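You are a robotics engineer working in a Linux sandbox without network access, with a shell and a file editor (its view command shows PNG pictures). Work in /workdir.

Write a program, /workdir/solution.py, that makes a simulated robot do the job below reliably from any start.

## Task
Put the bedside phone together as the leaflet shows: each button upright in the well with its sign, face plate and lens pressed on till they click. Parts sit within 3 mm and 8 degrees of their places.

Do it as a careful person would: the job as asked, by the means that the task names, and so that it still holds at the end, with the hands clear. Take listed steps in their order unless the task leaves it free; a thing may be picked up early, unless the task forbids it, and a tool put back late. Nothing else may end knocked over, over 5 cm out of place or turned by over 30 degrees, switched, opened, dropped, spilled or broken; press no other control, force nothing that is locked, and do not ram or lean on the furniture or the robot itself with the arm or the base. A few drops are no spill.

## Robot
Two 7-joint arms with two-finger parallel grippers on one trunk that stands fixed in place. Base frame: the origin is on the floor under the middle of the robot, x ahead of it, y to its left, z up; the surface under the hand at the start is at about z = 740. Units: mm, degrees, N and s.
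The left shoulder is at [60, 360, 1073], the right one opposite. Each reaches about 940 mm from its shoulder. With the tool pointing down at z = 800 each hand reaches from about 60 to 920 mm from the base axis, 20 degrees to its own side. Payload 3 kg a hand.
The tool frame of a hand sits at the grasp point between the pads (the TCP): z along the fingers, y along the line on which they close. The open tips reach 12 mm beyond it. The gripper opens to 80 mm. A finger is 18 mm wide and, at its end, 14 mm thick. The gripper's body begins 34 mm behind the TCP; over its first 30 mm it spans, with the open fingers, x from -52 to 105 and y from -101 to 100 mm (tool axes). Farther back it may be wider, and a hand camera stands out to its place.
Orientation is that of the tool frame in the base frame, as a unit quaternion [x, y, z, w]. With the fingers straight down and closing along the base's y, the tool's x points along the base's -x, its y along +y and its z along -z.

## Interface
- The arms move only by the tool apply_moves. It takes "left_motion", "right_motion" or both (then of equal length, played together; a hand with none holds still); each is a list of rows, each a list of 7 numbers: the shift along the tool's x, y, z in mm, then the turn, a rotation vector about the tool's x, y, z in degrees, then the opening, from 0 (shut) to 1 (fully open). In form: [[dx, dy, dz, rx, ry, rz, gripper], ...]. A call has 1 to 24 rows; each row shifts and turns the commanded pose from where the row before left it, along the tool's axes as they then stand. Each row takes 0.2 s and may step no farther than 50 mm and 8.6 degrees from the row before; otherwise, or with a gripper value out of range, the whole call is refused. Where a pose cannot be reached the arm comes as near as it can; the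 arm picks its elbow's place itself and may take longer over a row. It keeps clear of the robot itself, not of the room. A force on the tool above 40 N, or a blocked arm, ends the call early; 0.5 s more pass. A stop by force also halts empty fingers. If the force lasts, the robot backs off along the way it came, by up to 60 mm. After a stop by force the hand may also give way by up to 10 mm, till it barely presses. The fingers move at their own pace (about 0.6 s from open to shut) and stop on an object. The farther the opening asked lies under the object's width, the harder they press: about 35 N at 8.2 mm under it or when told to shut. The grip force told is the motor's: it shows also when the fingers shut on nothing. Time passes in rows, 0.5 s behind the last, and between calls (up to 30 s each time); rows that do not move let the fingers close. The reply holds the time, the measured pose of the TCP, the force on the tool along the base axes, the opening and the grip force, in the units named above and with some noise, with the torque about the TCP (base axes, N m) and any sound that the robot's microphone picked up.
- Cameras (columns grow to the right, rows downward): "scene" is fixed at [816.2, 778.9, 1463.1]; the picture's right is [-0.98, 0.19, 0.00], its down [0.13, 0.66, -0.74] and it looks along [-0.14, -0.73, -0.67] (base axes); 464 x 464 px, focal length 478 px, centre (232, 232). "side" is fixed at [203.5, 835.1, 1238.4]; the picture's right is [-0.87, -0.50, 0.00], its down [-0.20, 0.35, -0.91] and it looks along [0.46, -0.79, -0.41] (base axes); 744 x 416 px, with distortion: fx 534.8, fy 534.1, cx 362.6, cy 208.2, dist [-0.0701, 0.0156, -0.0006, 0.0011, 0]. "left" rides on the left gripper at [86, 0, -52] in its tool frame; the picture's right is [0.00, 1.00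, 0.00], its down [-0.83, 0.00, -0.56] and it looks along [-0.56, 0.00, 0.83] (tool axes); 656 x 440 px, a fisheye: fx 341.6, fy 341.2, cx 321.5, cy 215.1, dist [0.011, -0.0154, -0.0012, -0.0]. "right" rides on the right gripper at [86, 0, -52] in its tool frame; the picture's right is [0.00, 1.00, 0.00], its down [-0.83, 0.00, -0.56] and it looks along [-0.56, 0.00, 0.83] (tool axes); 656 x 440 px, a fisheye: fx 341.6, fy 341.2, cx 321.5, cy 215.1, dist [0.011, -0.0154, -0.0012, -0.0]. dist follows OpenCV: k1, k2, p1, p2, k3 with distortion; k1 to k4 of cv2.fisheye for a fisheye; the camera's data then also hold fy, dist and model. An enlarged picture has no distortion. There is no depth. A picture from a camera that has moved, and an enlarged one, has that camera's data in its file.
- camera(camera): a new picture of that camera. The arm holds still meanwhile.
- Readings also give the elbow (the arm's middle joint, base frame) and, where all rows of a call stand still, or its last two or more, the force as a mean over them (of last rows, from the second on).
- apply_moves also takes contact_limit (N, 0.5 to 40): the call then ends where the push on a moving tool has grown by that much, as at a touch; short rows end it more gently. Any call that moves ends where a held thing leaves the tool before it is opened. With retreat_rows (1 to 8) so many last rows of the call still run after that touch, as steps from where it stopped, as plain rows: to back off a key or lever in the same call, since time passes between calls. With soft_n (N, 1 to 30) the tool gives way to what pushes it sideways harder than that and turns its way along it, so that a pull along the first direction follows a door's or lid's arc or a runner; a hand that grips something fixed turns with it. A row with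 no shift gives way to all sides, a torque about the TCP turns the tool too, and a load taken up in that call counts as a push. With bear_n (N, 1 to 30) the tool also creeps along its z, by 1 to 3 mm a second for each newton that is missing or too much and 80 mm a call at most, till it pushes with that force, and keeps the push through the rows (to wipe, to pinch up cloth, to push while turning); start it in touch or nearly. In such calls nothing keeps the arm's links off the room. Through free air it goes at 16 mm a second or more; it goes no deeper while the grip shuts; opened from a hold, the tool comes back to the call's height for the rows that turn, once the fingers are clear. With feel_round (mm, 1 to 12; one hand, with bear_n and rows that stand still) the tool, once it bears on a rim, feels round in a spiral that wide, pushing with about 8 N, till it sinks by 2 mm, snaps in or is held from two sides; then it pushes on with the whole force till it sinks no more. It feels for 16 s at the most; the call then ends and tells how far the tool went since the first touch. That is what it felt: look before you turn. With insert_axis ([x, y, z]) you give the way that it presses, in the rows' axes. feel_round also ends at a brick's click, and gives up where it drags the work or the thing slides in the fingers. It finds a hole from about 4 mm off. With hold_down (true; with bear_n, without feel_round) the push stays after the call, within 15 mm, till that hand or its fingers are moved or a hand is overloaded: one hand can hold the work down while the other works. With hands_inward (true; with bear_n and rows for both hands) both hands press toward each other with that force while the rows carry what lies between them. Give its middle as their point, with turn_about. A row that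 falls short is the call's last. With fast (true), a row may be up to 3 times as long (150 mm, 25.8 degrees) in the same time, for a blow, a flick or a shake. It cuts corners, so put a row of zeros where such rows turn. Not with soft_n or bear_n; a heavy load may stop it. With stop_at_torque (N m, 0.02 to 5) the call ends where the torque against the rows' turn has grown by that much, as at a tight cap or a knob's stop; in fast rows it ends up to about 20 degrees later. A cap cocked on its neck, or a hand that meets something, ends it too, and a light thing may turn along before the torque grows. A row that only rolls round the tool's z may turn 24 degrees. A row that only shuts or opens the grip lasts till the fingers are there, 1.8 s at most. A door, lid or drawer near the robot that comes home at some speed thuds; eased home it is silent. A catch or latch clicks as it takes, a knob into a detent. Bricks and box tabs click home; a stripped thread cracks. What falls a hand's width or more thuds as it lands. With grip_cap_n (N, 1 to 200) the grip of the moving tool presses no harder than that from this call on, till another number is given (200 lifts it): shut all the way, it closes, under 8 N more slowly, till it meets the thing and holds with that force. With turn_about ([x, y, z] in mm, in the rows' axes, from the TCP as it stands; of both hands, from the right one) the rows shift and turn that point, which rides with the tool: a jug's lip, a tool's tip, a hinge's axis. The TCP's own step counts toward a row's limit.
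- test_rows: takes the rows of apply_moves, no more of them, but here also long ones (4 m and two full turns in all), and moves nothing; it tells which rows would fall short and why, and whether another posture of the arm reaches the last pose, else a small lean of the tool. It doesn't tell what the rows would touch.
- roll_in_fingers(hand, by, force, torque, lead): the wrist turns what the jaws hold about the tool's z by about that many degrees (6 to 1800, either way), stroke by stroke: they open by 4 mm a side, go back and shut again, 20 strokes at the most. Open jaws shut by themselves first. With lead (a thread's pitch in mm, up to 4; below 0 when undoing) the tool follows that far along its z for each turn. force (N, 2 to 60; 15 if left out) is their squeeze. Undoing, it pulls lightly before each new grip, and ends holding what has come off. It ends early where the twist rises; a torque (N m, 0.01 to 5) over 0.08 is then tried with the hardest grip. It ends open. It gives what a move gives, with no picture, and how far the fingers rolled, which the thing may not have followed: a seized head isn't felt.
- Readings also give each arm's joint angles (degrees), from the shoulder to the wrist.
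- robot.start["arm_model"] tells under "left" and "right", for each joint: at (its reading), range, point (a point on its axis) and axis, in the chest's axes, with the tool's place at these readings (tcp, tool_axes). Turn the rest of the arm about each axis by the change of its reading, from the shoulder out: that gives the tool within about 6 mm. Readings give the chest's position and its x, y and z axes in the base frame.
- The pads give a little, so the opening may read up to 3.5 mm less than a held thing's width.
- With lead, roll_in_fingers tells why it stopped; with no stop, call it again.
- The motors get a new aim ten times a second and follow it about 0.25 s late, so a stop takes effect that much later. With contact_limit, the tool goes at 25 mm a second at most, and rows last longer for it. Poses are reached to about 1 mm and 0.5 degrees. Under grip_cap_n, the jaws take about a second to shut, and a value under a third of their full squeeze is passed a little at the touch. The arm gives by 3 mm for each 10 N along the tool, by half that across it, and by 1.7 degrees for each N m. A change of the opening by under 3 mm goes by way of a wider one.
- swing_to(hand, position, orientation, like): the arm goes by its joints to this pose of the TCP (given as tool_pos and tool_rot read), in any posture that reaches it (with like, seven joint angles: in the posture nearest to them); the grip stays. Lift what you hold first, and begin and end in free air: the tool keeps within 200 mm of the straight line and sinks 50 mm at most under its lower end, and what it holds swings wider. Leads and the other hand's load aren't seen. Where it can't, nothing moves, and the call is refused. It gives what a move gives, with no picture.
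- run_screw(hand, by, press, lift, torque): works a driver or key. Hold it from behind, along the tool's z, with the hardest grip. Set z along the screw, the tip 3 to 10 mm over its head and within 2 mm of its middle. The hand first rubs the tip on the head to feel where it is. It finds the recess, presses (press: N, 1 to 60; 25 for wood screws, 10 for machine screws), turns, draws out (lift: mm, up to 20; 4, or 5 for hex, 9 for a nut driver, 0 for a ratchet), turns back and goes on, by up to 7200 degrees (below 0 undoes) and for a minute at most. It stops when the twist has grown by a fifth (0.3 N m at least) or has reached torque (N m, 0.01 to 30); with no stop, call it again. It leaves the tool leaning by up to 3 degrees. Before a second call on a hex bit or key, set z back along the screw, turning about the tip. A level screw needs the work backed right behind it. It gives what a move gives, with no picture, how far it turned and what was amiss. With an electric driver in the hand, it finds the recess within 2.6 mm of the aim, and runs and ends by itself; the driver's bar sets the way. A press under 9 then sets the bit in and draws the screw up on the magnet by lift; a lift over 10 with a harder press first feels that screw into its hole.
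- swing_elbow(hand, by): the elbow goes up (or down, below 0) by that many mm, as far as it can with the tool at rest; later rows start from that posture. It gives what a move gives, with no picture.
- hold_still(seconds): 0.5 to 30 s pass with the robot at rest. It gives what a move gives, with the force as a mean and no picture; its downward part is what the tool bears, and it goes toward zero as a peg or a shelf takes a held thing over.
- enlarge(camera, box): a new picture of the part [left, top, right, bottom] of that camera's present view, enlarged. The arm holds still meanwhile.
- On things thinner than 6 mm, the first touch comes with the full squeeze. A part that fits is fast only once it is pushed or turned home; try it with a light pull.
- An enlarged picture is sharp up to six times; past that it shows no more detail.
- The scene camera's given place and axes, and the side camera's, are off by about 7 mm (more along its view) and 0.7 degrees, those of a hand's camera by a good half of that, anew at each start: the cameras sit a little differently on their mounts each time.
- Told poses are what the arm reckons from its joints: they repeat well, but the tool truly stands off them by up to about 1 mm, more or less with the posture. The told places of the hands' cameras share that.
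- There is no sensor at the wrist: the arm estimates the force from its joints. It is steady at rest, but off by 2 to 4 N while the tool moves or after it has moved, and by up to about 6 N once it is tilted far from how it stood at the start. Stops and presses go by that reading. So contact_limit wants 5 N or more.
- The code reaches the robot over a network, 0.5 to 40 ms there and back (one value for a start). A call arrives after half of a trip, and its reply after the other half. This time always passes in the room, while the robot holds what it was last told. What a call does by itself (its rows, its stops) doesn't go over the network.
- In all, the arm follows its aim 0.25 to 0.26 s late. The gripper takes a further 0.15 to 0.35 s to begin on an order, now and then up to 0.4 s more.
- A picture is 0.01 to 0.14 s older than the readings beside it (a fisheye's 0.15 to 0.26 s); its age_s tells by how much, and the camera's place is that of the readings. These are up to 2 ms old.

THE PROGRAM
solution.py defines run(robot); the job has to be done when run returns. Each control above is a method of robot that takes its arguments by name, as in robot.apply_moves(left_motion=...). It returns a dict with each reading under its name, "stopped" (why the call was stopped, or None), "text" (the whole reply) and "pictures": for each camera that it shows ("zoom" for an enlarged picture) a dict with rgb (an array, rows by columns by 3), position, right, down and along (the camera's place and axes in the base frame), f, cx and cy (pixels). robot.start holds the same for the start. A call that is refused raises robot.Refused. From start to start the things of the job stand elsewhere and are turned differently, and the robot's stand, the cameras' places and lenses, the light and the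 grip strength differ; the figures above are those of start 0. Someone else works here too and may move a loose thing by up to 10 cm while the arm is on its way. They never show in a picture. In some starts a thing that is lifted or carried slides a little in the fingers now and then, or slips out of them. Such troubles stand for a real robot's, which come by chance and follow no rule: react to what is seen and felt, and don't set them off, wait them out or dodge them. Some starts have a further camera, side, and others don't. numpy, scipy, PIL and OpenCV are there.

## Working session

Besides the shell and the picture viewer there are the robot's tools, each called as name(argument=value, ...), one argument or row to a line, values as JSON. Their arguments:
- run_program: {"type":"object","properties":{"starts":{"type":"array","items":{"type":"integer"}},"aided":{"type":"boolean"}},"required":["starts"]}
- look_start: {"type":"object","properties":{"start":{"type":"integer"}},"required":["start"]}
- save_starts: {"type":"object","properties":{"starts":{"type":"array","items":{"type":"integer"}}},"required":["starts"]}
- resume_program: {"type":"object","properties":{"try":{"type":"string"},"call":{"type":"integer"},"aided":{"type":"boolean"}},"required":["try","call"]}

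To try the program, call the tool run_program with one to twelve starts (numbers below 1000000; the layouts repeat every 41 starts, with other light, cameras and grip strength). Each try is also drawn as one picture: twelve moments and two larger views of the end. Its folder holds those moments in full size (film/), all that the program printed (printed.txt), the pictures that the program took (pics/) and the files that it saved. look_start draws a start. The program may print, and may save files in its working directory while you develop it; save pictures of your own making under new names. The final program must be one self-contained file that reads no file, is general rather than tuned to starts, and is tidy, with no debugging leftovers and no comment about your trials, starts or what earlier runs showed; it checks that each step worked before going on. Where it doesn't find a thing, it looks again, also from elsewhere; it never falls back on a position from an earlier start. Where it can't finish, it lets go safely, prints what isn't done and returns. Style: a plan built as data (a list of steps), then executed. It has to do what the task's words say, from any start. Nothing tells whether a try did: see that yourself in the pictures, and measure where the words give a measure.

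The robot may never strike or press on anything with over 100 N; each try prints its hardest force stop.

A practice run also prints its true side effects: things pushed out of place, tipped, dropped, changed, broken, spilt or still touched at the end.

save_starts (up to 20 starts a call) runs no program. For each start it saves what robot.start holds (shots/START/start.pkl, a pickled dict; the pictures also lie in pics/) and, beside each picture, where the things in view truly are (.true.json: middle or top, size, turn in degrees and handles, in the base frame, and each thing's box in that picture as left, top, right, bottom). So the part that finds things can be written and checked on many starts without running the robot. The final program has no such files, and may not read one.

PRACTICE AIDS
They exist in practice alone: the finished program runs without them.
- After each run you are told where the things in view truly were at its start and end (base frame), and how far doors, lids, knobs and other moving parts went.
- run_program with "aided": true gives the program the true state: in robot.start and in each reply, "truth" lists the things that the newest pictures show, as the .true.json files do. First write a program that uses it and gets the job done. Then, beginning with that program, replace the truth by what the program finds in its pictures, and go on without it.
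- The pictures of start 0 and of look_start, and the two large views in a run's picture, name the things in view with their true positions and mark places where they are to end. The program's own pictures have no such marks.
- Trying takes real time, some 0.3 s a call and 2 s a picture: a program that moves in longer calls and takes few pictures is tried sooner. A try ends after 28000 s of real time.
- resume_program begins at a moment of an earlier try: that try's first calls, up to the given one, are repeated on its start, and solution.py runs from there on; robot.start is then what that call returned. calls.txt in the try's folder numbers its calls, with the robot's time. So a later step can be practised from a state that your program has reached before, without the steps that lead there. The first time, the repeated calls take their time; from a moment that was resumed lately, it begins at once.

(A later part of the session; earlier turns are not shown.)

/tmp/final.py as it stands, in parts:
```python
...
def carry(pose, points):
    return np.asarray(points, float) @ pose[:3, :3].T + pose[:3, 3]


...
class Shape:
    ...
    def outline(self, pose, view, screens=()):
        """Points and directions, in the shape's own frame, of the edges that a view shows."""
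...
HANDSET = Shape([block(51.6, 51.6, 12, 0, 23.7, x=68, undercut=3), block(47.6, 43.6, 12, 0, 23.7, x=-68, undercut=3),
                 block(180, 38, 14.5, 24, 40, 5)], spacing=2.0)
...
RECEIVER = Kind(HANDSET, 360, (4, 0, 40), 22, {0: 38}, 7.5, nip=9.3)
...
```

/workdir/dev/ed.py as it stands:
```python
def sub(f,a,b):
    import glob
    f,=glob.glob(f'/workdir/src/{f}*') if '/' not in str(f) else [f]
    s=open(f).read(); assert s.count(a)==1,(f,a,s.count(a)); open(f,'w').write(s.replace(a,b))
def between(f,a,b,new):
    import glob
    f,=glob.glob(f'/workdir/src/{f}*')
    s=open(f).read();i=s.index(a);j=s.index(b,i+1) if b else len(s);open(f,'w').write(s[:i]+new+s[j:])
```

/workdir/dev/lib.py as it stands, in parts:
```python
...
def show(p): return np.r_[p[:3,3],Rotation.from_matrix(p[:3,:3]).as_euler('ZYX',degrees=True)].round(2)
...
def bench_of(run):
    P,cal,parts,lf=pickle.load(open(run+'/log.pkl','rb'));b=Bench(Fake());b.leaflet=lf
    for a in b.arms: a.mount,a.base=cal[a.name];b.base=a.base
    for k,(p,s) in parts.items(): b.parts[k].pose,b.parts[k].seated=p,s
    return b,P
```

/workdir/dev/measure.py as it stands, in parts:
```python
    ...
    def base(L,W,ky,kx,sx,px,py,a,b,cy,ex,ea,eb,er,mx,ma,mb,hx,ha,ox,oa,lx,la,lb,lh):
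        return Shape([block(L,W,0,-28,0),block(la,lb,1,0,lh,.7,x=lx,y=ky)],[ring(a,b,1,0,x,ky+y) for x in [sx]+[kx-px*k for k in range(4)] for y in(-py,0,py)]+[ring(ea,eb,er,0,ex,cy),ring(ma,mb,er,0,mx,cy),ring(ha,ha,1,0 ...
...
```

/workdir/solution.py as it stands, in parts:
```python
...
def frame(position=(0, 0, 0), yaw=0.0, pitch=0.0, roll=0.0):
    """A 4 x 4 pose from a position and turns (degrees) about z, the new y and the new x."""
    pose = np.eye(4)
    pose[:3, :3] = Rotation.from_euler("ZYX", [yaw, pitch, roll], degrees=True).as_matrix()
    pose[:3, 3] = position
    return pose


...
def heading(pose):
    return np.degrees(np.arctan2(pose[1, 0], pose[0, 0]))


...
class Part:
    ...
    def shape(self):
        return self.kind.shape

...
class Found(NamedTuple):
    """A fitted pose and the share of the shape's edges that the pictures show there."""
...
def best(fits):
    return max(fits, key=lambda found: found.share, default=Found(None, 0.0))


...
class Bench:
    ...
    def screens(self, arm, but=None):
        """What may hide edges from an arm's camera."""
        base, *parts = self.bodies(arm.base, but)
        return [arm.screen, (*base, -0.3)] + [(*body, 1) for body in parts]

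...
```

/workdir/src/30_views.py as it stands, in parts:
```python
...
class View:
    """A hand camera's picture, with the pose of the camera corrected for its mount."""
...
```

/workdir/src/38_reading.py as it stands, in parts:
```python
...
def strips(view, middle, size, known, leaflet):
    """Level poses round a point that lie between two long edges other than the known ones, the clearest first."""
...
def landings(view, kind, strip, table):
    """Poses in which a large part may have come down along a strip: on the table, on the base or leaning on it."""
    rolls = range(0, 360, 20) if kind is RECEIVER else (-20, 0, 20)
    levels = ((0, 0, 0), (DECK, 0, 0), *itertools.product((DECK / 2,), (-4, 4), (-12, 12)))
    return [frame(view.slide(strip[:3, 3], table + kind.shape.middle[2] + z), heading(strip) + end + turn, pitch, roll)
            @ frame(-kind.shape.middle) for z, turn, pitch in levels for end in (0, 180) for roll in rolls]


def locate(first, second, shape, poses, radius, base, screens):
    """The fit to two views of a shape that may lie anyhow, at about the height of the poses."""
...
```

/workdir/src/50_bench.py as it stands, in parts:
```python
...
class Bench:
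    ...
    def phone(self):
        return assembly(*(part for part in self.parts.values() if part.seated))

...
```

```bash
cd /workdir && grep -n "^def strips" -A48 src/*.py; grep -n "^def landings" -A25 src/*.py; grep -n "^def locate" -A30 src/*.py; grep -n "^def best" -A8 src/*.py; cat dev/lib.py
```

```text
src/38_reading.py:128:def strips(view, middle, size, known, leaflet):
src/38_reading.py-129-    """Level poses round a point that lie between two long edges other than the known ones, the clearest first."""
src/38_reading.py-130-    points, side = grid(480, 480, 1) + middle, round(size[1] / 2 - 4)
src/38_reading.py-131-    free = KDTree(view.slide(known, middle[2])).query(points, distance_upper_bound=3)[0] > 2.5
src/38_reading.py-132-    ground = view.slide(points, leaflet[2, 3]).reshape(-1, 3)
src/38_reading.py-133-    free &= view.shows(points, 15) & ~EASEL.hides(leaflet, ground, view.eye, 5).reshape(free.shape)
src/38_reading.py-134-    layers = np.dstack([sample(view.tones, view.project(points)), free])
src/38_reading.py-135-    found = []
src/38_reading.py-136-    for yaw in range(0, 180, 2):
src/38_reading.py-137-        turned = carry(frame(middle, yaw), grid(480, 480, 1))
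src/38_reading.py-138-        chart = cv2.blur(sample(layers, (points[0, 0] - turned)[..., 1::-1]), (1, 15))
src/38_reading.py-139-        slope = norm(np.gradient(chart[..., :3], axis=1), axis=2)
src/38_reading.py-140-        slope -= cv2.erode(slope, np.ones((1, 7)))
src/38_reading.py-141-        clear = cv2.blur(slope / (slope + 1.5) * chart[..., 3], (1, round(size[0])), borderType=cv2.BORDER_CONSTANT)
src/38_reading.py-142-        clear = np.pad(cv2.dilate(clear, np.ones((1, 13))), ((0, 0), (side, side)))
src/38_reading.py-143-        pairs = (clear[:, :-2 * side] * clear[:, 2 * side:])[::4, ::4]
src/38_reading.py-144-        found += [(pairs[cell], frame(turned[::4, ::4][cell], yaw)) for cell in peaks(pairs, 0.06, 15)[:6]]
src/38_reading.py-145-    poses = []
src/38_reading.py-146-    for _, pose in sorted(found, key=lambda item: -item[0]):
src/38_reading.py-147-        gaps = (inv(other) @ pose for other in poses)
src/38_reading.py-148-        if all(norm(gap[:2, 3]) > 30 or abs(wrap(heading(gap), 180)) > 9 for gap in gaps):
src/38_reading.py-149-            poses.append(pose)
src/38_reading.py-150-    return poses
src/38_reading.py-151-
src/38_reading.py-152-
src/38_reading.py-153-def landings(view, kind, strip, table):
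src/38_reading.py-154-    """Poses in which a large part may have come down along a strip: on the table, on the base or leaning on it."""
src/38_reading.py-155-    rolls = range(0, 360, 20) if kind is RECEIVER else (-20, 0, 20)
src/38_reading.py-156-    levels = ((0, 0, 0), (DECK, 0, 0), *itertools.product((DECK / 2,), (-4, 4), (-12, 12)))
src/38_reading.py-157-    return [frame(view.slide(strip[:3, 3], table + kind.shape.middle[2] + z), heading(strip) + end + turn, pitch, roll)
src/38_reading.py-158-            @ frame(-kind.shape.middle) for z, turn, pitch in levels for end in (0, 180) for roll in rolls]
src/38_reading.py-159-
src/38_reading.py-160-
src/38_reading.py-161-def locate(first, second, shape, poses, radius, base, screens):
src/38_reading.py-162-    """The fit to two views of a shape that may lie anyhow, at about the height of the poses."""
src/38_reading.py-163-    def agreement(pose):
src/38_reading.py-164-        scan = EdgeScan(second, shape, pose, 2.0, screens)
src/38_reading.py-165-        return scan.count and scan.match(pose, 0.8)[1].mean()
src/38_reading.py-166-
src/38_reading.py-167-    fits = []
src/38_reading.py-168-    rough = search(first, shape, poses, radius, 2.0, 40, screens, TUMBLED)
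src/38_reading.py-169-    for pose, _ in sorted(rough, key=lambda found: -found.share)[:12]:
src/38_reading.py-170-        ray = unit(carry(pose, shape.middle) - first.eye)
src/38_reading.py-171-        pose = max((shifted(pose, *depth * ray) for depth in range(-24, 25, 2)), key=agreement)
src/38_reading.py-172-        fits.append(fit(first, shape, pose, TUMBLED, 2.0, screens, others=[second]))
src/38_reading.py-173-    return best(found for found in fits if sunk(shape, inv(base) @ found.pose) < 0.3 * radius)
src/38_reading.py-174-
src/38_reading.py-175-
src/38_reading.py-176-def sunk(shape, place):
src/38_reading.py:153:def landings(view, kind, strip, table):
src/38_reading.py-154-    """Poses in which a large part may have come down along a strip: on the table, on the base or leaning on it."""
src/38_reading.py-155-    rolls = range(0, 360, 20) if kind is RECEIVER else (-20, 0, 20)
src/38_reading.py-156-    levels = ((0, 0, 0), (DECK, 0, 0), *itertools.product((DECK / 2,), (-4, 4), (-12, 12)))
src/38_reading.py-157-    return [frame(view.slide(strip[:3, 3], table + kind.shape.middle[2] + z), heading(strip) + end + turn, pitch, roll)
src/38_reading.py-158-            @ frame(-kind.shape.middle) for z, turn, pitch in levels for end in (0, 180) for roll in rolls]
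src/38_reading.py-159-
src/38_reading.py-160-
src/38_reading.py-161-def locate(first, second, shape, poses, radius, base, screens):
src/38_reading.py-162-    """The fit to two views of a shape that may lie anyhow, at about the height of the poses."""
src/38_reading.py-163-    def agreement(pose):
src/38_reading.py-164-        scan = EdgeScan(second, shape, pose, 2.0, screens)
src/38_reading.py-165-        return scan.count and scan.match(pose, 0.8)[1].mean()
src/38_reading.py-166-
src/38_reading.py-167-    fits = []
src/38_reading.py-168-    rough = search(first, shape, poses, radius, 2.0, 40, screens, TUMBLED)
src/38_reading.py-169-    for pose, _ in sorted(rough, key=lambda found: -found.share)[:12]:
src/38_reading.py-170-        ray = unit(carry(pose, shape.middle) - first.eye)
src/38_reading.py-171-        pose = max((shifted(pose, *depth * ray) for depth in range(-24, 25, 2)), key=agreement)
src/38_reading.py-172-        fits.append(fit(first, shape, pose, TUMBLED, 2.0, screens, others=[second]))
src/38_reading.py-173-    return best(found for found in fits if sunk(shape, inv(base) @ found.pose) < 0.3 * radius)
src/38_reading.py-174-
src/38_reading.py-175-
src/38_reading.py-176-def sunk(shape, place):
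src/38_reading.py-177-    """How deep a shape would reach into the table or the body of the base."""
src/38_reading.py-178-    points = carry(place, shape.points)
src/38_reading.py:161:def locate(first, second, shape, poses, radius, base, screens):
src/38_reading.py-162-    """The fit to two views of a shape that may lie anyhow, at about the height of the poses."""
src/38_reading.py-163-    def agreement(pose):
src/38_reading.py-164-        scan = EdgeScan(second, shape, pose, 2.0, screens)
src/38_reading.py-165-        return scan.count and scan.match(pose, 0.8)[1].mean()
src/38_reading.py-166-
src/38_reading.py-167-    fits = []
src/38_reading.py-168-    rough = search(first, shape, poses, radius, 2.0, 40, screens, TUMBLED)
src/38_reading.py-169-    for pose, _ in sorted(rough, key=lambda found: -found.share)[:12]:
src/38_reading.py-170-        ray = unit(carry(pose, shape.middle) - first.eye)
src/38_reading.py-171-        pose = max((shifted(pose, *depth * ray) for depth in range(-24, 25, 2)), key=agreement)
src/38_reading.py-172-        fits.append(fit(first, shape, pose, TUMBLED, 2.0, screens, others=[second]))
src/38_reading.py-173-    return best(found for found in fits if sunk(shape, inv(base) @ found.pose) < 0.3 * radius)
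src/38_reading.py-174-
src/38_reading.py-175-
src/38_reading.py-176-def sunk(shape, place):
src/38_reading.py-177-    """How deep a shape would reach into the table or the body of the base."""
src/38_reading.py-178-    points = carry(place, shape.points)
src/38_reading.py-179-    room = np.maximum(BASE.distance(np.eye(4), points), -HOLLOWS.distance(np.eye(4), points))
src/38_reading.py-180-    return -min(room.min(), points[:, 2].min())
src/38_reading.py-181-
src/38_reading.py-182-
src/30_views.py:147:def best(fits):
src/30_views.py-148-    return max(fits, key=lambda found: found.share, default=Found(None, 0.0))
src/30_views.py-149-
src/30_views.py-150-
import sys,glob,pickle,json,os
sys.path.insert(0,'/workdir/dev')
from util import sheet,load,C0
for f in sorted(glob.glob('/workdir/src/*.py')): exec(compile(open(f).read(),f,'exec'))
np.set_printoptions(suppress=True,linewidth=170,precision=2)
def draw(view,items,screens=(),gam=.55,flip=True,up=1):
    im=(255*(view.rgb/255.)**gam).astype(np.uint8)
    if up>1: im=cv2.resize(im,None,fx=up,fy=up,interpolation=cv2.INTER_CUBIC)
    for k,(shape,pose) in enumerate(items):
        p,_=shape.outline(pose,view,screens)
        for u,v in (view.project(carry(pose,p))+.5)*up-.5: cv2.circle(im,(int(u*16),int(v*16)),12,[(255,0,255),(0,255,0),(255,255,0)][k%3],-1,cv2.LINE_AA,4)
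    return im[::-1,::-1] if flip else im
def show(p): return np.r_[p[:3,3],Rotation.from_matrix(p[:3,:3]).as_euler('ZYX',degrees=True)].round(2)
NAMES=dict(zip('one two three four five six seven eight nine star zero hash'.split(),'123456789*0#'))
def truth(s):
    T={}
    for f in glob.glob(f'/workdir/shots/{s}/**/*.true.json',recursive=True):
        j=json.load(open(f));j=j if isinstance(j,list) else j['things']
        for t in j:
            w=t['name'].split()[0];T[NAMES.get(w,w)]=t
    return T
RUNS=[(s,f'runs/007_start{s}/log.pkl') for s in (2,10,14,15)]+[(s,f'runs/008_start{s}/log2.pkl') for s in (1,5,9,12,19)]
def LOG(*a): pass
class Fake:
    start=pickle.load(open('/workdir/shots/1/start.pkl','rb'))
def bench_of(run):
    P,cal,parts,lf=pickle.load(open(run+'/log.pkl','rb'));b=Bench(Fake());b.leaflet=lf
    for a in b.arms: a.mount,a.base=cal[a.name];b.base=a.base
    for k,(p,s) in parts.items(): b.parts[k].pose,b.parts[k].seated=p,s
    return b,P
```

```bash
cd /workdir && cat > /tmp/p2.py <<'E'
exec(open('/workdir/dev/lib.py').read())
import time
b,P=bench_of('runs/043_start10')
print([(i,e[0]) for i,e in enumerate(P) if i>120])
for i in [i for i,e in enumerate(P) if e[0]=='fallen' and i>120][:5]:
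    e=P[i];vs=[View(p,e[3]) for p in e[2]];middle=e[5][:3,3];base=e[7]
    known=carry(base,b.phone.outline(base,vs[0])[0])
    g=strips(vs[0],middle,HANDSET.size,known,b.leaflet)
    for k,x in enumerate(g[:9]):
        t=time.time()
        r=locate(*vs,HANDSET,landings(vs[0],RECEIVER,x,base[2,3]),30,base,[])
        print(i,k,show(inv(base)@x)[[0,1,3]].round(),round(r.share,2),None if r.pose is None else show(inv(base)@r.pose),round(time.time()-t,1),flush=True)
E
timeout 570 python /tmp/p2.py; grep -n "def look_round" -A40 src/50_bench.py
```

```text
[(121, 'fallen'), (122, 'fallen'), (123, 'pick'), (124, 'seat'), (125, 'fallen'), (126, 'seat'), (127, 'fallen'), (128, 'fallen'), (129, 'seat'), (130, 'fallen')]
121 0 [-299. -287.   90.] 0.24 [-273.4  -300.27   51.83  -89.66    1.38   99.81] 3.9
121 1 [-188. -184.   40.] 0.52 [-173.88 -179.98   -0.76 -140.17   -0.1    -0.54] 4.0
121 2 [-205. -208.   46.] 0.24 [-181.85 -185.94   56.87 -139.4     7.89 -178.11] 3.8
121 3 [-298. -111.   92.] 0.25 [-310.39 -104.39   38.17  -91.19   -8.58 -123.48] 3.9
121 4 [-258. -226.   92.] 0.27 [-296.43 -203.73   45.2   -92.43  -14.36  -79.8 ] 3.9
121 5 [-231. -234.   48.] 0.2 [-204.18 -207.59   51.62 -138.26   14.1   177.88] 3.9
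121 6 [-296. -232.   94.] 0.22 [-316.64 -211.19   51.69   90.26   -1.66   99.43] 3.8
121 7 [-211. -211.   32.] 0.31 [-178.44 -181.39    4.49 -143.11   -7.81   -0.22] 4.0
121 8 [ -24. -114.    0.] 0.32 [-34.37 -82.74  48.02   0.17   0.64  66.14] 3.9
122 0 [-155. -161.   40.] 0.52 [-173.71 -179.91   -0.6  -140.23    0.13   -0.36] 4.3
122 1 [-188. -190.   46.] 0.16 [-170.12 -199.57   36.81   41.48  -11.42  -39.19] 4.1
122 2 [-180. -195.   34.] 0.2 [-174.98 -179.     10.82 -141.76  -11.88   -0.5 ] 4.3
122 3 [-248. -179.   90.] 0.29 [-296.19 -187.19   50.69   89.46    2.39   81.68] 3.9
122 4 [-147. -162.   50.] 0.17 [-185.51 -186.42   64.31   45.16  -11.04  178.85] 4.2
122 5 [-162. -117.   42.] 0.18 [-177.58 -105.19   50.49   39.66  -10.91   84.12] 4.3
122 6 [-195. -147.   42.] 0.23 [-183.59 -185.66    9.89 -141.33   -9.07   -1.45] 4.4
122 7 [-201. -210.   88.] 0.22 [-240.72 -200.96   87.2   -90.19    1.3   140.58] 4.1
122 8 [-203. -178.   62.] 0.14 [-181.17 -224.66   55.03   58.13  -11.59  -99.18] 4.3
125 0 [65.  3. 90.] 0.25 [ 59.19  20.47  56.63 -90.11  -2.39 -41.42] 3.8
125 1 [-115.    8.   90.] 0.24 [-89.63  10.24   9.29  90.1   -3.24   7.3 ] 3.9
125 2 [-21.  99.   2.] 0.27 [ -7.96  80.61  50.99 177.52 -14.67 100.6 ] 3.8
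125 3 [95. 31. 92.] 0.3 [138.43  35.25  47.12 -91.96  -4.61 121.24] 3.8
125 4 [-54. -22. 102.] 0.48 [-61.58  -5.97  36.86 -79.02  -3.91  -1.21] 3.9
125 5 [-83. -80.  90.] 0.22 [-109.46  -44.5    46.23  -89.32    0.92  -83.44] 3.9
125 6 [ 86. -74.  92.] 0.26 [ 84.33 -42.84  47.82  87.25   5.31 -29.88] 3.7
125 7 [  -4. -104.   -0.] 0.23 [  23.56  -96.08   49.04 -179.8    -0.71   92.53] 3.8
125 8 [  1. -28.  90.] 0.0 None 3.8
127 0 [-17.  92.  -0.] 0.28 [-17.58  67.29  48.55   0.04   0.   -84.8 ] 3.9
127 1 [-228.  248.   90.] 0.32 [-274.88  254.38   57.76  -90.41    1.13 -105.15] 3.9
127 2 [ 71. 395.  -0.] 0.28 [ 79.95 382.7   86.01   0.02   0.38 170.09] 3.7
127 3 [113. 384.   2.] 0.27 [ 79.13 383.36  85.67   0.32   0.9  168.74] 3.6
127 4 [ 92. 100.  92.] 0.31 [80.36 86.04 29.16 89.33  3.29 38.74] 3.7
127 5 [-74.  75. 102.] 0.35 [-70.08  41.25  29.26 100.85   4.94   0.92] 4.0
127 6 [ -5.  78. 170.] 0.18 [  -9.22   73.05   54.16   -5.41   11.92 -161.54] 4.1
127 7 [ 32. 371.  90.] 0.25 [ 22.13 379.81  77.81 -95.97 -13.36 115.96] 3.8
127 8 [-10.  89.  10.] 0.22 [ -15.94   73.09   58.37 -174.25    8.77  161.15] 3.9
128 0 [-20.  72.  90.] 0.19 [   7.62   50.01   87.98   90.34   -0.57 -138.28] 4.2
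128 1 [-20. 112.  90.] 0.18 [ -8.    69.26  54.26 -90.31  -0.67  43.18] 4.3
128 2 [-75.  78. 102.] 0.39 [-70.27  43.18  31.89 -79.14  -4.86  -1.21] 3.8
128 3 [-64.  64.  90.] 0.25 [-67.45  45.97  35.06 -86.06   9.93   0.59] 3.8
128 4 [ -1. 100.  -0.] 0.24 [ -3.51  57.82  35.27 179.99  -0.33 118.48] 4.7
128 5 [-68.  48. 104.] 0.45 [-64.76  15.67  34.27 -79.18  -4.93  -0.9 ] 3.9
128 6 [-29.  36.  -0.] 0.17 [  -9.89   71.66   23.03 -179.38   -1.2   -17.29] 4.1
128 7 [-32.  61. 136.] 0.17 [-14.63  35.85  55.03 135.43   0.84 -61.34] 4.3
128 8 [-40. 100. 104.] 0.23 [-74.91  62.49  38.52 -77.66   2.76  -0.15] 4.2
296:    def look_round(self, part, poses):
297-        """Looks closely for a fallen part near some poses, and enters it if it is there."""
298-        region = np.vstack([span_of(part.shape, pose, 22) for pose in poses[::1 + len(poses) // 40]])
299-        arm, views = self.two_views(region, 340 if part.kind.large else 260)
300-        if not views:
301-            return
302-        screens = self.screens(arm)[1:]
303-        found = likely = locate(*views, part.shape, poses, 12, arm.base, screens)
304-        if not part.kind.large and BASE.distance(arm.base, region.mean(0) - 10 * UP) > 5:
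305-            likely = lying_at(*views, part.kind, region.mean(0), arm.base[2, 3], screens)
306-        elif part.kind is KEY:
307-            likely = tipped_at(*views, region.mean(0), arm.base, screens)
308-        found = likely if likely.share > found.share - 0.1 else found
309-        LOG("fallen", part, views, arm, *found, poses)
310-        if found.share > (0.4 if part.kind is RECEIVER else 0.49):
311-            name, pose = name_of(views[0], part.kind, found.pose)
312-            if name in (part.name, None):
313-                self.enter(arm, part, pose)
314-
315-    def find_landed(self, part, point):
316-        """Looks for a large part that may lie anyhow, widely round a point."""
317-        middle = np.r_[point[:2], self.base[2, 3] + 40]
318-        arm, views = self.two_views(middle + ring(400, 400, 120, 0), 400)
319-        if not views:
320-            return
321-        bodies = [(self.phone, arm.base), *self.loose()]
322-        known = np.vstack([carry(pose, shape.outline(pose, views[0])[0]) for shape, pose in bodies])
323-        guesses = strips(views[0], middle, part.shape.size, known, self.leaflet)[:3]
324-        guesses.append(frame((*part.trail[-1][:2, 3], middle[2] + 10), heading(part.trail[-1])))
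325-        rough = best(locate(*views, part.shape, landings(views[0], part.kind, guess, arm.base[2, 3]), 30, arm.base,
326-                            self.screens(arm)[1:]) for guess in guesses)
327-        LOG("fallen", part, views, arm, *rough, [frame(middle)])
328-        if rough.share > 0.3:
329-            turns = itertools.product((-3, 0, 3, 177, 180, 183), (-3, 0, 3), (-10, 0, 10))
330-            self.look_round(part, [rough.pose @ frame(part.shape.middle, *turn) @ frame(-part.shape.middle)
331-                                   for turn in turns])
332-
333-    def find_fallen(self, part, angle, spots):
334-        """Looks for a small part that may lie anyhow, on the base or at some spots on the table."""
335-        if BASE.distance(self.base, part.lost_at) < 150 and (
336-                arm := self.look_from(self.arms, carry(self.base, (0, 0, DECK)), 300, angle[1] - 8, angle[2])):
```

```bash
cd /workdir && cat > /tmp/e.py <<'E'
exec(open('/workdir/dev/ed.py').read())
sub('50','''        guesses = strips(views[0], middle, part.shape.size, known, self.leaflet)[:3]
        guesses.append(frame((*part.trail[-1][:2, 3], middle[2] + 10), heading(part.trail[-1])))
        rough = best(locate(*views, part.shape, landings(views[0], part.kind, guess, arm.base[2, 3]), 30, arm.base,
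                            self.screens(arm)[1:]) for guess in guesses)
''','''        guesses = strips(views[0], middle, part.shape.size, known, self.leaflet)[:8]
        guesses.insert(0, frame((*part.trail[-1][:2, 3], middle[2] + 10), heading(part.trail[-1])))
        rough = Found(None, 0.0)
        for rank, guess in enumerate(guesses):
            if rank < 4 or rough.share < 0.42:
                poses = landings(views[0], part.kind, guess, arm.base[2, 3])
                rough = best([rough, locate(*views, part.shape, poses, 30, arm.base, self.screens(arm)[1:])])
''')
E
python /tmp/e.py && python dev/fin.py solution.py && diff dev/final_042.py solution.py; ls dev; tail -3 runs/043_start10/calls.txt; cat runs/043_start10/printed.txt | tail -30
```

```text
1896 lines
1338,1341c1338,1344
<         guesses = strips(views[0], middle, part.shape.size, known, self.leaflet)[:3]
<         guesses.append(frame((*part.trail[-1][:2, 3], middle[2] + 10), heading(part.trail[-1])))
<         rough = best(locate(*views, part.shape, landings(views[0], part.kind, guess, arm.base[2, 3]), 30, arm.base,
<                             self.screens(arm)[1:]) for guess in guesses)
---
>         guesses = strips(views[0], middle, part.shape.size, known, self.leaflet)[:8]
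>         guesses.insert(0, frame((*part.trail[-1][:2, 3], middle[2] + 10), heading(part.trail[-1])))
>         rough = Found(None, 0.0)
>         for rank, guess in enumerate(guesses):
>             if rank < 4 or rough.share < 0.42:
>                 poses = landings(views[0], part.kind, guess, arm.base[2, 3])
>                 rough = best([rough, locate(*views, part.shape, poses, 30, arm.base, self.screens(arm)[1:])])
_extra.py
a.py
an.py
ba0.py
c1.py
c2.py
cl.py
d1.py
d2.py
d3.py
ed.py
ends.py
f1.py
f2.py
f3.py
f4.py
f5.py
fin.py
final_042.py
g1.py
g2.py
g3.py
g4.py
h1.py
h2.py
h2b.py
h3.py
h4.py
handsets.pkl
head.py
held.pkl
hs.py
k1.py
k2.py
k3.py
k4.py
last.py
layouts.pkl
lg
lib.py
m1.py
m2.py
m3.py
m4.py
m5.py
measure.py
mk
mkr.py
mksigns.py
r1.py
s1.py
s2.py
s3.py
s4.py
s5.py
s6.py
s7.py
s8.py
scans.py
signs.pkl
src_022
src_024
src_028
src_032
src_033
src_037
src_040
state.py
t1.py
t2.py
t3.py
t4.py
t5.py
t6.py
t7.py
t8.py
t9.py
t_survey.py
util.py
v.py
vv.py
w1.py
w_log.py
wide.pkl
613 1401.9 s apply_moves
614 1401.9 s enlarge
615 1405.4 s apply_moves
put button 4 in its well: it isn't where it was
lay the face plate on: TEST DROP
lay the face plate on: TEST DROP
lay the handset in its cradle: TEST DROP
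lay the handset in its cradle: TEST DROP
lay the handset in its cradle: it wasn't found
not done: lay the handset in its cradle
not done: check the finished phone
```

```bash
cd /workdir && ls runs/043_start10 runs | tail -30; grep -l "TEST DROP" /tmp/*.py dev/*.py 2>/dev/null; cat dev/mk
```

```text
042_start160
042_start161
042_start162
042_start163
042_start164
042_start165
042_start166
042_start167
042_start168
042_start169
043_start10
043_start11
043_start20
043_start5
043_start6
043_start7
043_start8
043_start9

runs/043_start10:
calls.pkl
calls.txt
film
film.png
log.pkl
log.txt
pics
printed.txt
solution.py
strangers.npy
dev/hs.py
dev/t5.py
dev/t8.py
dev/t9.py
#!/bin/bash
cd /workdir; cat src/*.py dev/w_log.py dev/t1.py > solution.py; python -c "import ast;ast.parse(open('solution.py').read())" && python -m pyflakes solution.py 2>/dev/null | head
```

```bash
cd /workdir && cp solution.py dev/final_044.py && diff dev/final_042.py solution.py > /tmp/fix.diff; python - <<'E'
s=open('/workdir/runs/043_start10/solution.py').read()
old='''        guesses = strips(views[0], middle, part.shape.size, known, self.leaflet)[:3]
        guesses.append(frame((*part.trail[-1][:2, 3], middle[2] + 10), heading(part.trail[-1])))
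        rough = best(locate(*views, part.shape, landings(views[0], part.kind, guess, arm.base[2, 3]), 30, arm.base,
                            self.screens(arm)[1:]) for guess in guesses)
'''
new='''        guesses = strips(views[0], middle, part.shape.size, known, self.leaflet)[:8]
        guesses.insert(0, frame((*part.trail[-1][:2, 3], middle[2] + 10), heading(part.trail[-1])))
        rough = Found(None, 0.0)
        for rank, guess in enumerate(guesses):
            if rank < 4 or rough.share < 0.42:
                poses = landings(views[0], part.kind, guess, arm.base[2, 3])
                rough = best([rough, locate(*views, part.shape, poses, 30, arm.base, self.screens(arm)[1:])])
'''
assert old in s
open('/workdir/solution.py','w').write(s.replace(old,new))
E
tail -50 solution.py
```

```text
            if out.get('stopped') and 'as much as was asked' not in out['stopped']: _say(f' <<{_N[0]} {out["stopped"][:130]}>>')
            return out
        return call
_run,_Bench0=run,Bench;_B=[]
class Bench(_Bench0):
    def __init__(s,r): _Bench0.__init__(s,r);_B.append(s)
def run(robot):
    try: _run(_Spy(robot))
    finally:
        b=_B[0];_say(f'\nend @{_N[0]}\n')
        pickle.dump((_P,{a.name:(a.mount,a.base) for a in b.arms},{n:(p.pose,p.seated) for n,p in b.parts.items()},b.leaflet),open("log.pkl","wb"));np.save("strangers.npy",b.strangers)
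        pickle.dump(_J,open('calls.pkl','wb'))

SEED=2;DROPS=2;CPU=900;DROPPED=['handset','face plate']
# drops the handset at a random row of its carry, several times
_put=put;_D=[];_ARMED=[None];_R=[]
_ask=Arm.ask
def ask(self,control,**kw):
    if _ARMED[0] is not None and control=='apply_moves':
        key=self.name+'_motion';rows=kw[key]
        if self.grip==0:
            n=_ARMED[0]
            if n<len(rows):
                _ARMED[0]=None
                rows=[list(r) for r in rows[:n+6]]
                for r in rows[n:]: r[6]=0.58
                rows+=[[0]*6+[0.58]]*max(0,min(24-len(rows),n+4-len(rows)))
                _ask(self,control,**{key:rows})
                out=dict(_ask(self,control,**{key:[[0]*7]*2}));out['stopped']='TEST DROP';return out
            _ARMED[0]-=len(rows)
    return _ask(self,control,**kw)
Arm.ask=ask
def put(bench,part,grip,held,place):
    arm=grip.arm
    if not _R: _R.append(np.random.default_rng(int(abs(sum(arm.robot.start['left_tool_pos']))*10)+SEED))
    if part.name in DROPPED and is_seat(place) and _D.count(part.name)<DROPS:
        _D.append(part.name)
        n=len(arm.way(arm.aim,shifted(arm.base@place,z=30)@inv(held),25))
        _ARMED[0]=int(_R[0].uniform(3+n*.3,5+n))
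    try: return _put(bench,part,grip,held,place)
    finally: _ARMED[0]=None
ATTEMPTS=9
_att=attempt
def attempt(bench,*a):
    return _att(bench,*a)
_find=Bench.find
def find(self,part):
    if time.process_time()>CPU: LOG('CPU OUT');raise Setback("TEST it wasn't found")
    _find(self,part)
Bench.find=find
```

run_program(
  starts=[10],
)

```text
start 10: the program ran to its end; ended at 1252 s after 571 calls; force stops 0; side effects: none; picture: runs/044_start10/film.png
truly, at the start (base frame, mm): one button middle [597.0, 3.0, 751.0], turned -131.0 degrees; two button middle [553.0, -255.0, 751.0], turned -138.0 degrees; three button middle [760.0, -233.0, 751.0], turned -166.0 degrees; four button middle [838.0, -224.0, 751.0], turned -36.0 degrees; five button middle [579.0, -209.0, 751.0], turned 52.0 degrees; six button middle [658.0, -144.0, 751.0], turned 138.0 degrees; seven button middle [614.0, -99.0, 751.0], turned -176.0 degrees; eight button middle [751.0, -292.0, 751.0], turned 110.0 degrees; nine button middle [542.0, 82.0, 751.0], turned 47.0 degrees; star button middle [798.0, -300.0, 751.0], turned -136.0 degrees; zero button middle [709.0, -278.0, 751.0], turned -111.0 degrees; hash button middle [609.0, -342.0, 751.0], turned 65.0 degrees; red service button middle [758.0, -156.0, 751.0], turned -131.0 degrees; green service button middle [646.0, -407.0, 751.0], turned 39.0 degrees; blue service button middle [905.0, -350.0, 751.0], turned 43.0 degrees; hook plunger middle [598.0, 193.0, 752.0], turned 172.0 degrees
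truly, at the end (base frame, mm): one button middle [773.0, 13.0, 771.0], turned -90.0 degrees; two button middle [773.0, -16.0, 771.0], turned -90.0 degrees; three button middle [774.0, -44.0, 771.0], turned -90.0 degrees; four button middle [750.0, 12.0, 771.0], turned -89.0 degrees; five button middle [750.0, -16.0, 771.0], turned -90.0 degrees; six button middle [750.0, -43.0, 771.0], turned -90.0 degrees; seven button middle [726.0, 12.0, 771.0], turned -90.0 degrees; eight button middle [725.0, -16.0, 771.0], turned -90.0 degrees; nine button middle [726.0, -44.0, 771.0], turned -90.0 degrees; star button middle [701.0, 12.0, 771.0], turned -90.0 degrees; zero button middle [702.0, -16.0, 771.0], turned -90.0 degrees; hash button middle [702.0, -43.0, 771.0], turned -90.0 degrees; red service button middle [834.0, 12.0, 771.0], turned -90.0 degrees; green service button middle [834.0, -15.0, 771.0], turned -90.0 degrees; blue service button middle [834.0, -43.0, 771.0], turned 90.0 degrees; hook plunger middle [800.0, 84.0, 770.0], turned 90.0 degrees
lay the face plate on: TEST DROP
lay the face plate on: TEST DROP
lay the handset in its cradle: TEST DROP
lay the handset in its cradle: TEST DROP
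```

```bash
cd /workdir && cp dev/final_044.py solution.py && grep -c "LOG\|TEST\|pickle" solution.py; tail -c 1500 runs/044_start10/log.txt; echo; echo ----; grep -n "fallen" runs/043_start10/log.txt | tail -8 | cut -c1-250
```

```text
0
0.1 -0.1 0.1] down 0 [-0.5 -0.3 0.2] seat#109 0.78[-0.9 -0.9 0.8 -0.1 -0.1 0.2] seat#110 0.87[0.6 1.1 0.6 0.1 -0.1 0.0] seat#111 0.73[-0.1 0.1 0.3 0.1 -0.1 0.5]
handset @459 l [-90 -10] w38 STAGE[-195 -90] pick#112 0.66[-0.7 -0.1 0.0 0.0 0.0 0.0] grip 37.40 held#113 0.69[-0.5 0.1 0.7 0.2 -0.7 -0.1] down 0 [0.7 0.1 1.5] seat#114 0.58[0.0 -0.3 0.0 0.0 0.0 -0.3]
handset @472 l [180 0] w38 pick#115 0.70[-0.1 -0.5 0.0 0.0 0.0 -0.0] grip 37.70 !! TEST DROP rebase 0.54 fallen#116 0.55[-94 -7 36] lean 12 fallen#117 0.51[-94 -7 39] lean 13
handset @491 l [-90 3] wNone STAGE[-195 -90] pick#118 0.70[-0.0 0.5 0.0 -0.0 0.0 -0.1] grip 37.70 down 0 [-0.3 -0.0 0.2] fallen#119 0.51[-196 -93 17] lean 1 fallen#120 0.57[-196 -92 19] lean 0
handset @510 l [0 0] w38 pick#121 0.72[0.7 1.0 0.5 0.4 -0.0 -0.1] grip 37.70 !! TEST DROP rebase 0.56 seat#122 0.19[-1.1 0.8 -0.6 1.1 0.4 -0.0] fallen#123 0.62[-106 30 43] lean 22 fallen#124 0.50[-106 30 43] lean 22
handset @531 l [-91 -4] wNone STAGE[-195 -90] pick#125 0.54[-0.6 -1.3 -0.2 0.0 -0.0 0.1] grip 38.00 down 0 [0.0 0.5 -0.1] fallen#126 0.46[-192 -87 17] lean 0 fallen#127 0.58[-193 -88 20] lean 1
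handset @551 l [180 0] w38 pick#128 0.70[-0.2 -1.0 0.4 -0.5 0.0 -0.1] grip 37.70 held#129 0.73[-0.1 -1.3 1.3 0.2 -0.4 0.1] base#130 0.53[0.4 -1.1 0.6 0.2 -0.2 -0.1] down 0 [0.2 0.4 0.0] seat#131 0.62[1.9 -0.4 0.4 0.2 -0.2 -0.2] seat#132 0.72[0.3 0.3 0.3 -0.2 0.3 -0.1] seat#133 0.86[-0.4 0.1 -0.4 0.1 0.4 -0.1] seat#134 0.48[0.6 0.3 0.2 0.1 0.6 -0.2]
end @571

----
20:face plate @328 r [90 -25] w16 pick#80 0.69[0.3 -1.0 1.5 0.0 0.0 -0.2] grip 15.10 !! TEST DROP rebase 0.52 seat#81 0.19[-1.2 1.0 -0.7 -0.3 -0.3 -0.2] fallen#82 0.63[-48 -158 23] lean 18 fallen#83 0.59[-48 -158 23] lean 18
21:face plate @352 r [90 -2] wNone STAGE[-150 -225] pick#84 0.63[-0.4 0.6 -0.2 0.0 0.1 0.3] grip 15.10 down 0 [0.2 0.2 0.7] fallen#85 0.81[-149 -226 8] lean 0 fallen#86 0.75[-149 -225 9] lean 0
22:face plate @370 r [90 -20] w16 pick#87 0.66[-0.3 0.3 -0.3 -0.2 -0.0 -0.0] grip 15.10 !! TEST DROP rebase 0.53 fallen#88 0.81[-115 -183 8] lean 0 fallen#89 0.75[-115 -183 9] lean 0
29:handset @476 l [180 0] w38 pick#114 0.73[0.2 -0.1 0.0 0.0 0.0 0.1] grip 37.70 !! TEST DROP rebase 0.61 fallen#115 0.49[-226 -35 24] lean 175 fallen#116 0.48[-226 -34 19] lean 180
30:handset @495 r [90 -31] wNone pick#117 0.45[2.4 0.7 0.0 0.0 -0.0 -0.3] grip 47.80 down 0 [-0.3 0.5 0.3] fallen#118 0.42[-40 -122 24] lean 104 fallen#119 0.42[-40 -122 25] lean 105
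31:handset @515 r [133 -35] wNone pick#120 0.46[-0.7 -0.2 -0.7 0.0 0.0 -0.0] grip 51.90 down 0 [-0.4 0.0 0.2] fallen#121 0.52[-175 -181 19] lean 1 fallen#122 0.52[-174 -181 19] lean 0
32:handset @533 l [0 0] w38 reset False pick#123 0.66[0.2 0.5 -0.9 0.4 -0.1 0.1] grip 37.70 !! TEST DROP rebase 0.48 seat#124 0.17[1.4 1.0 -0.5 0.1 0.2 -0.3] fallen#125 0.27[-4 99 42] lean 101 seat#126 0.21[0.3 0.2 -0.3 -0.1 -0.1 0.3] fallen#127 0.33
```

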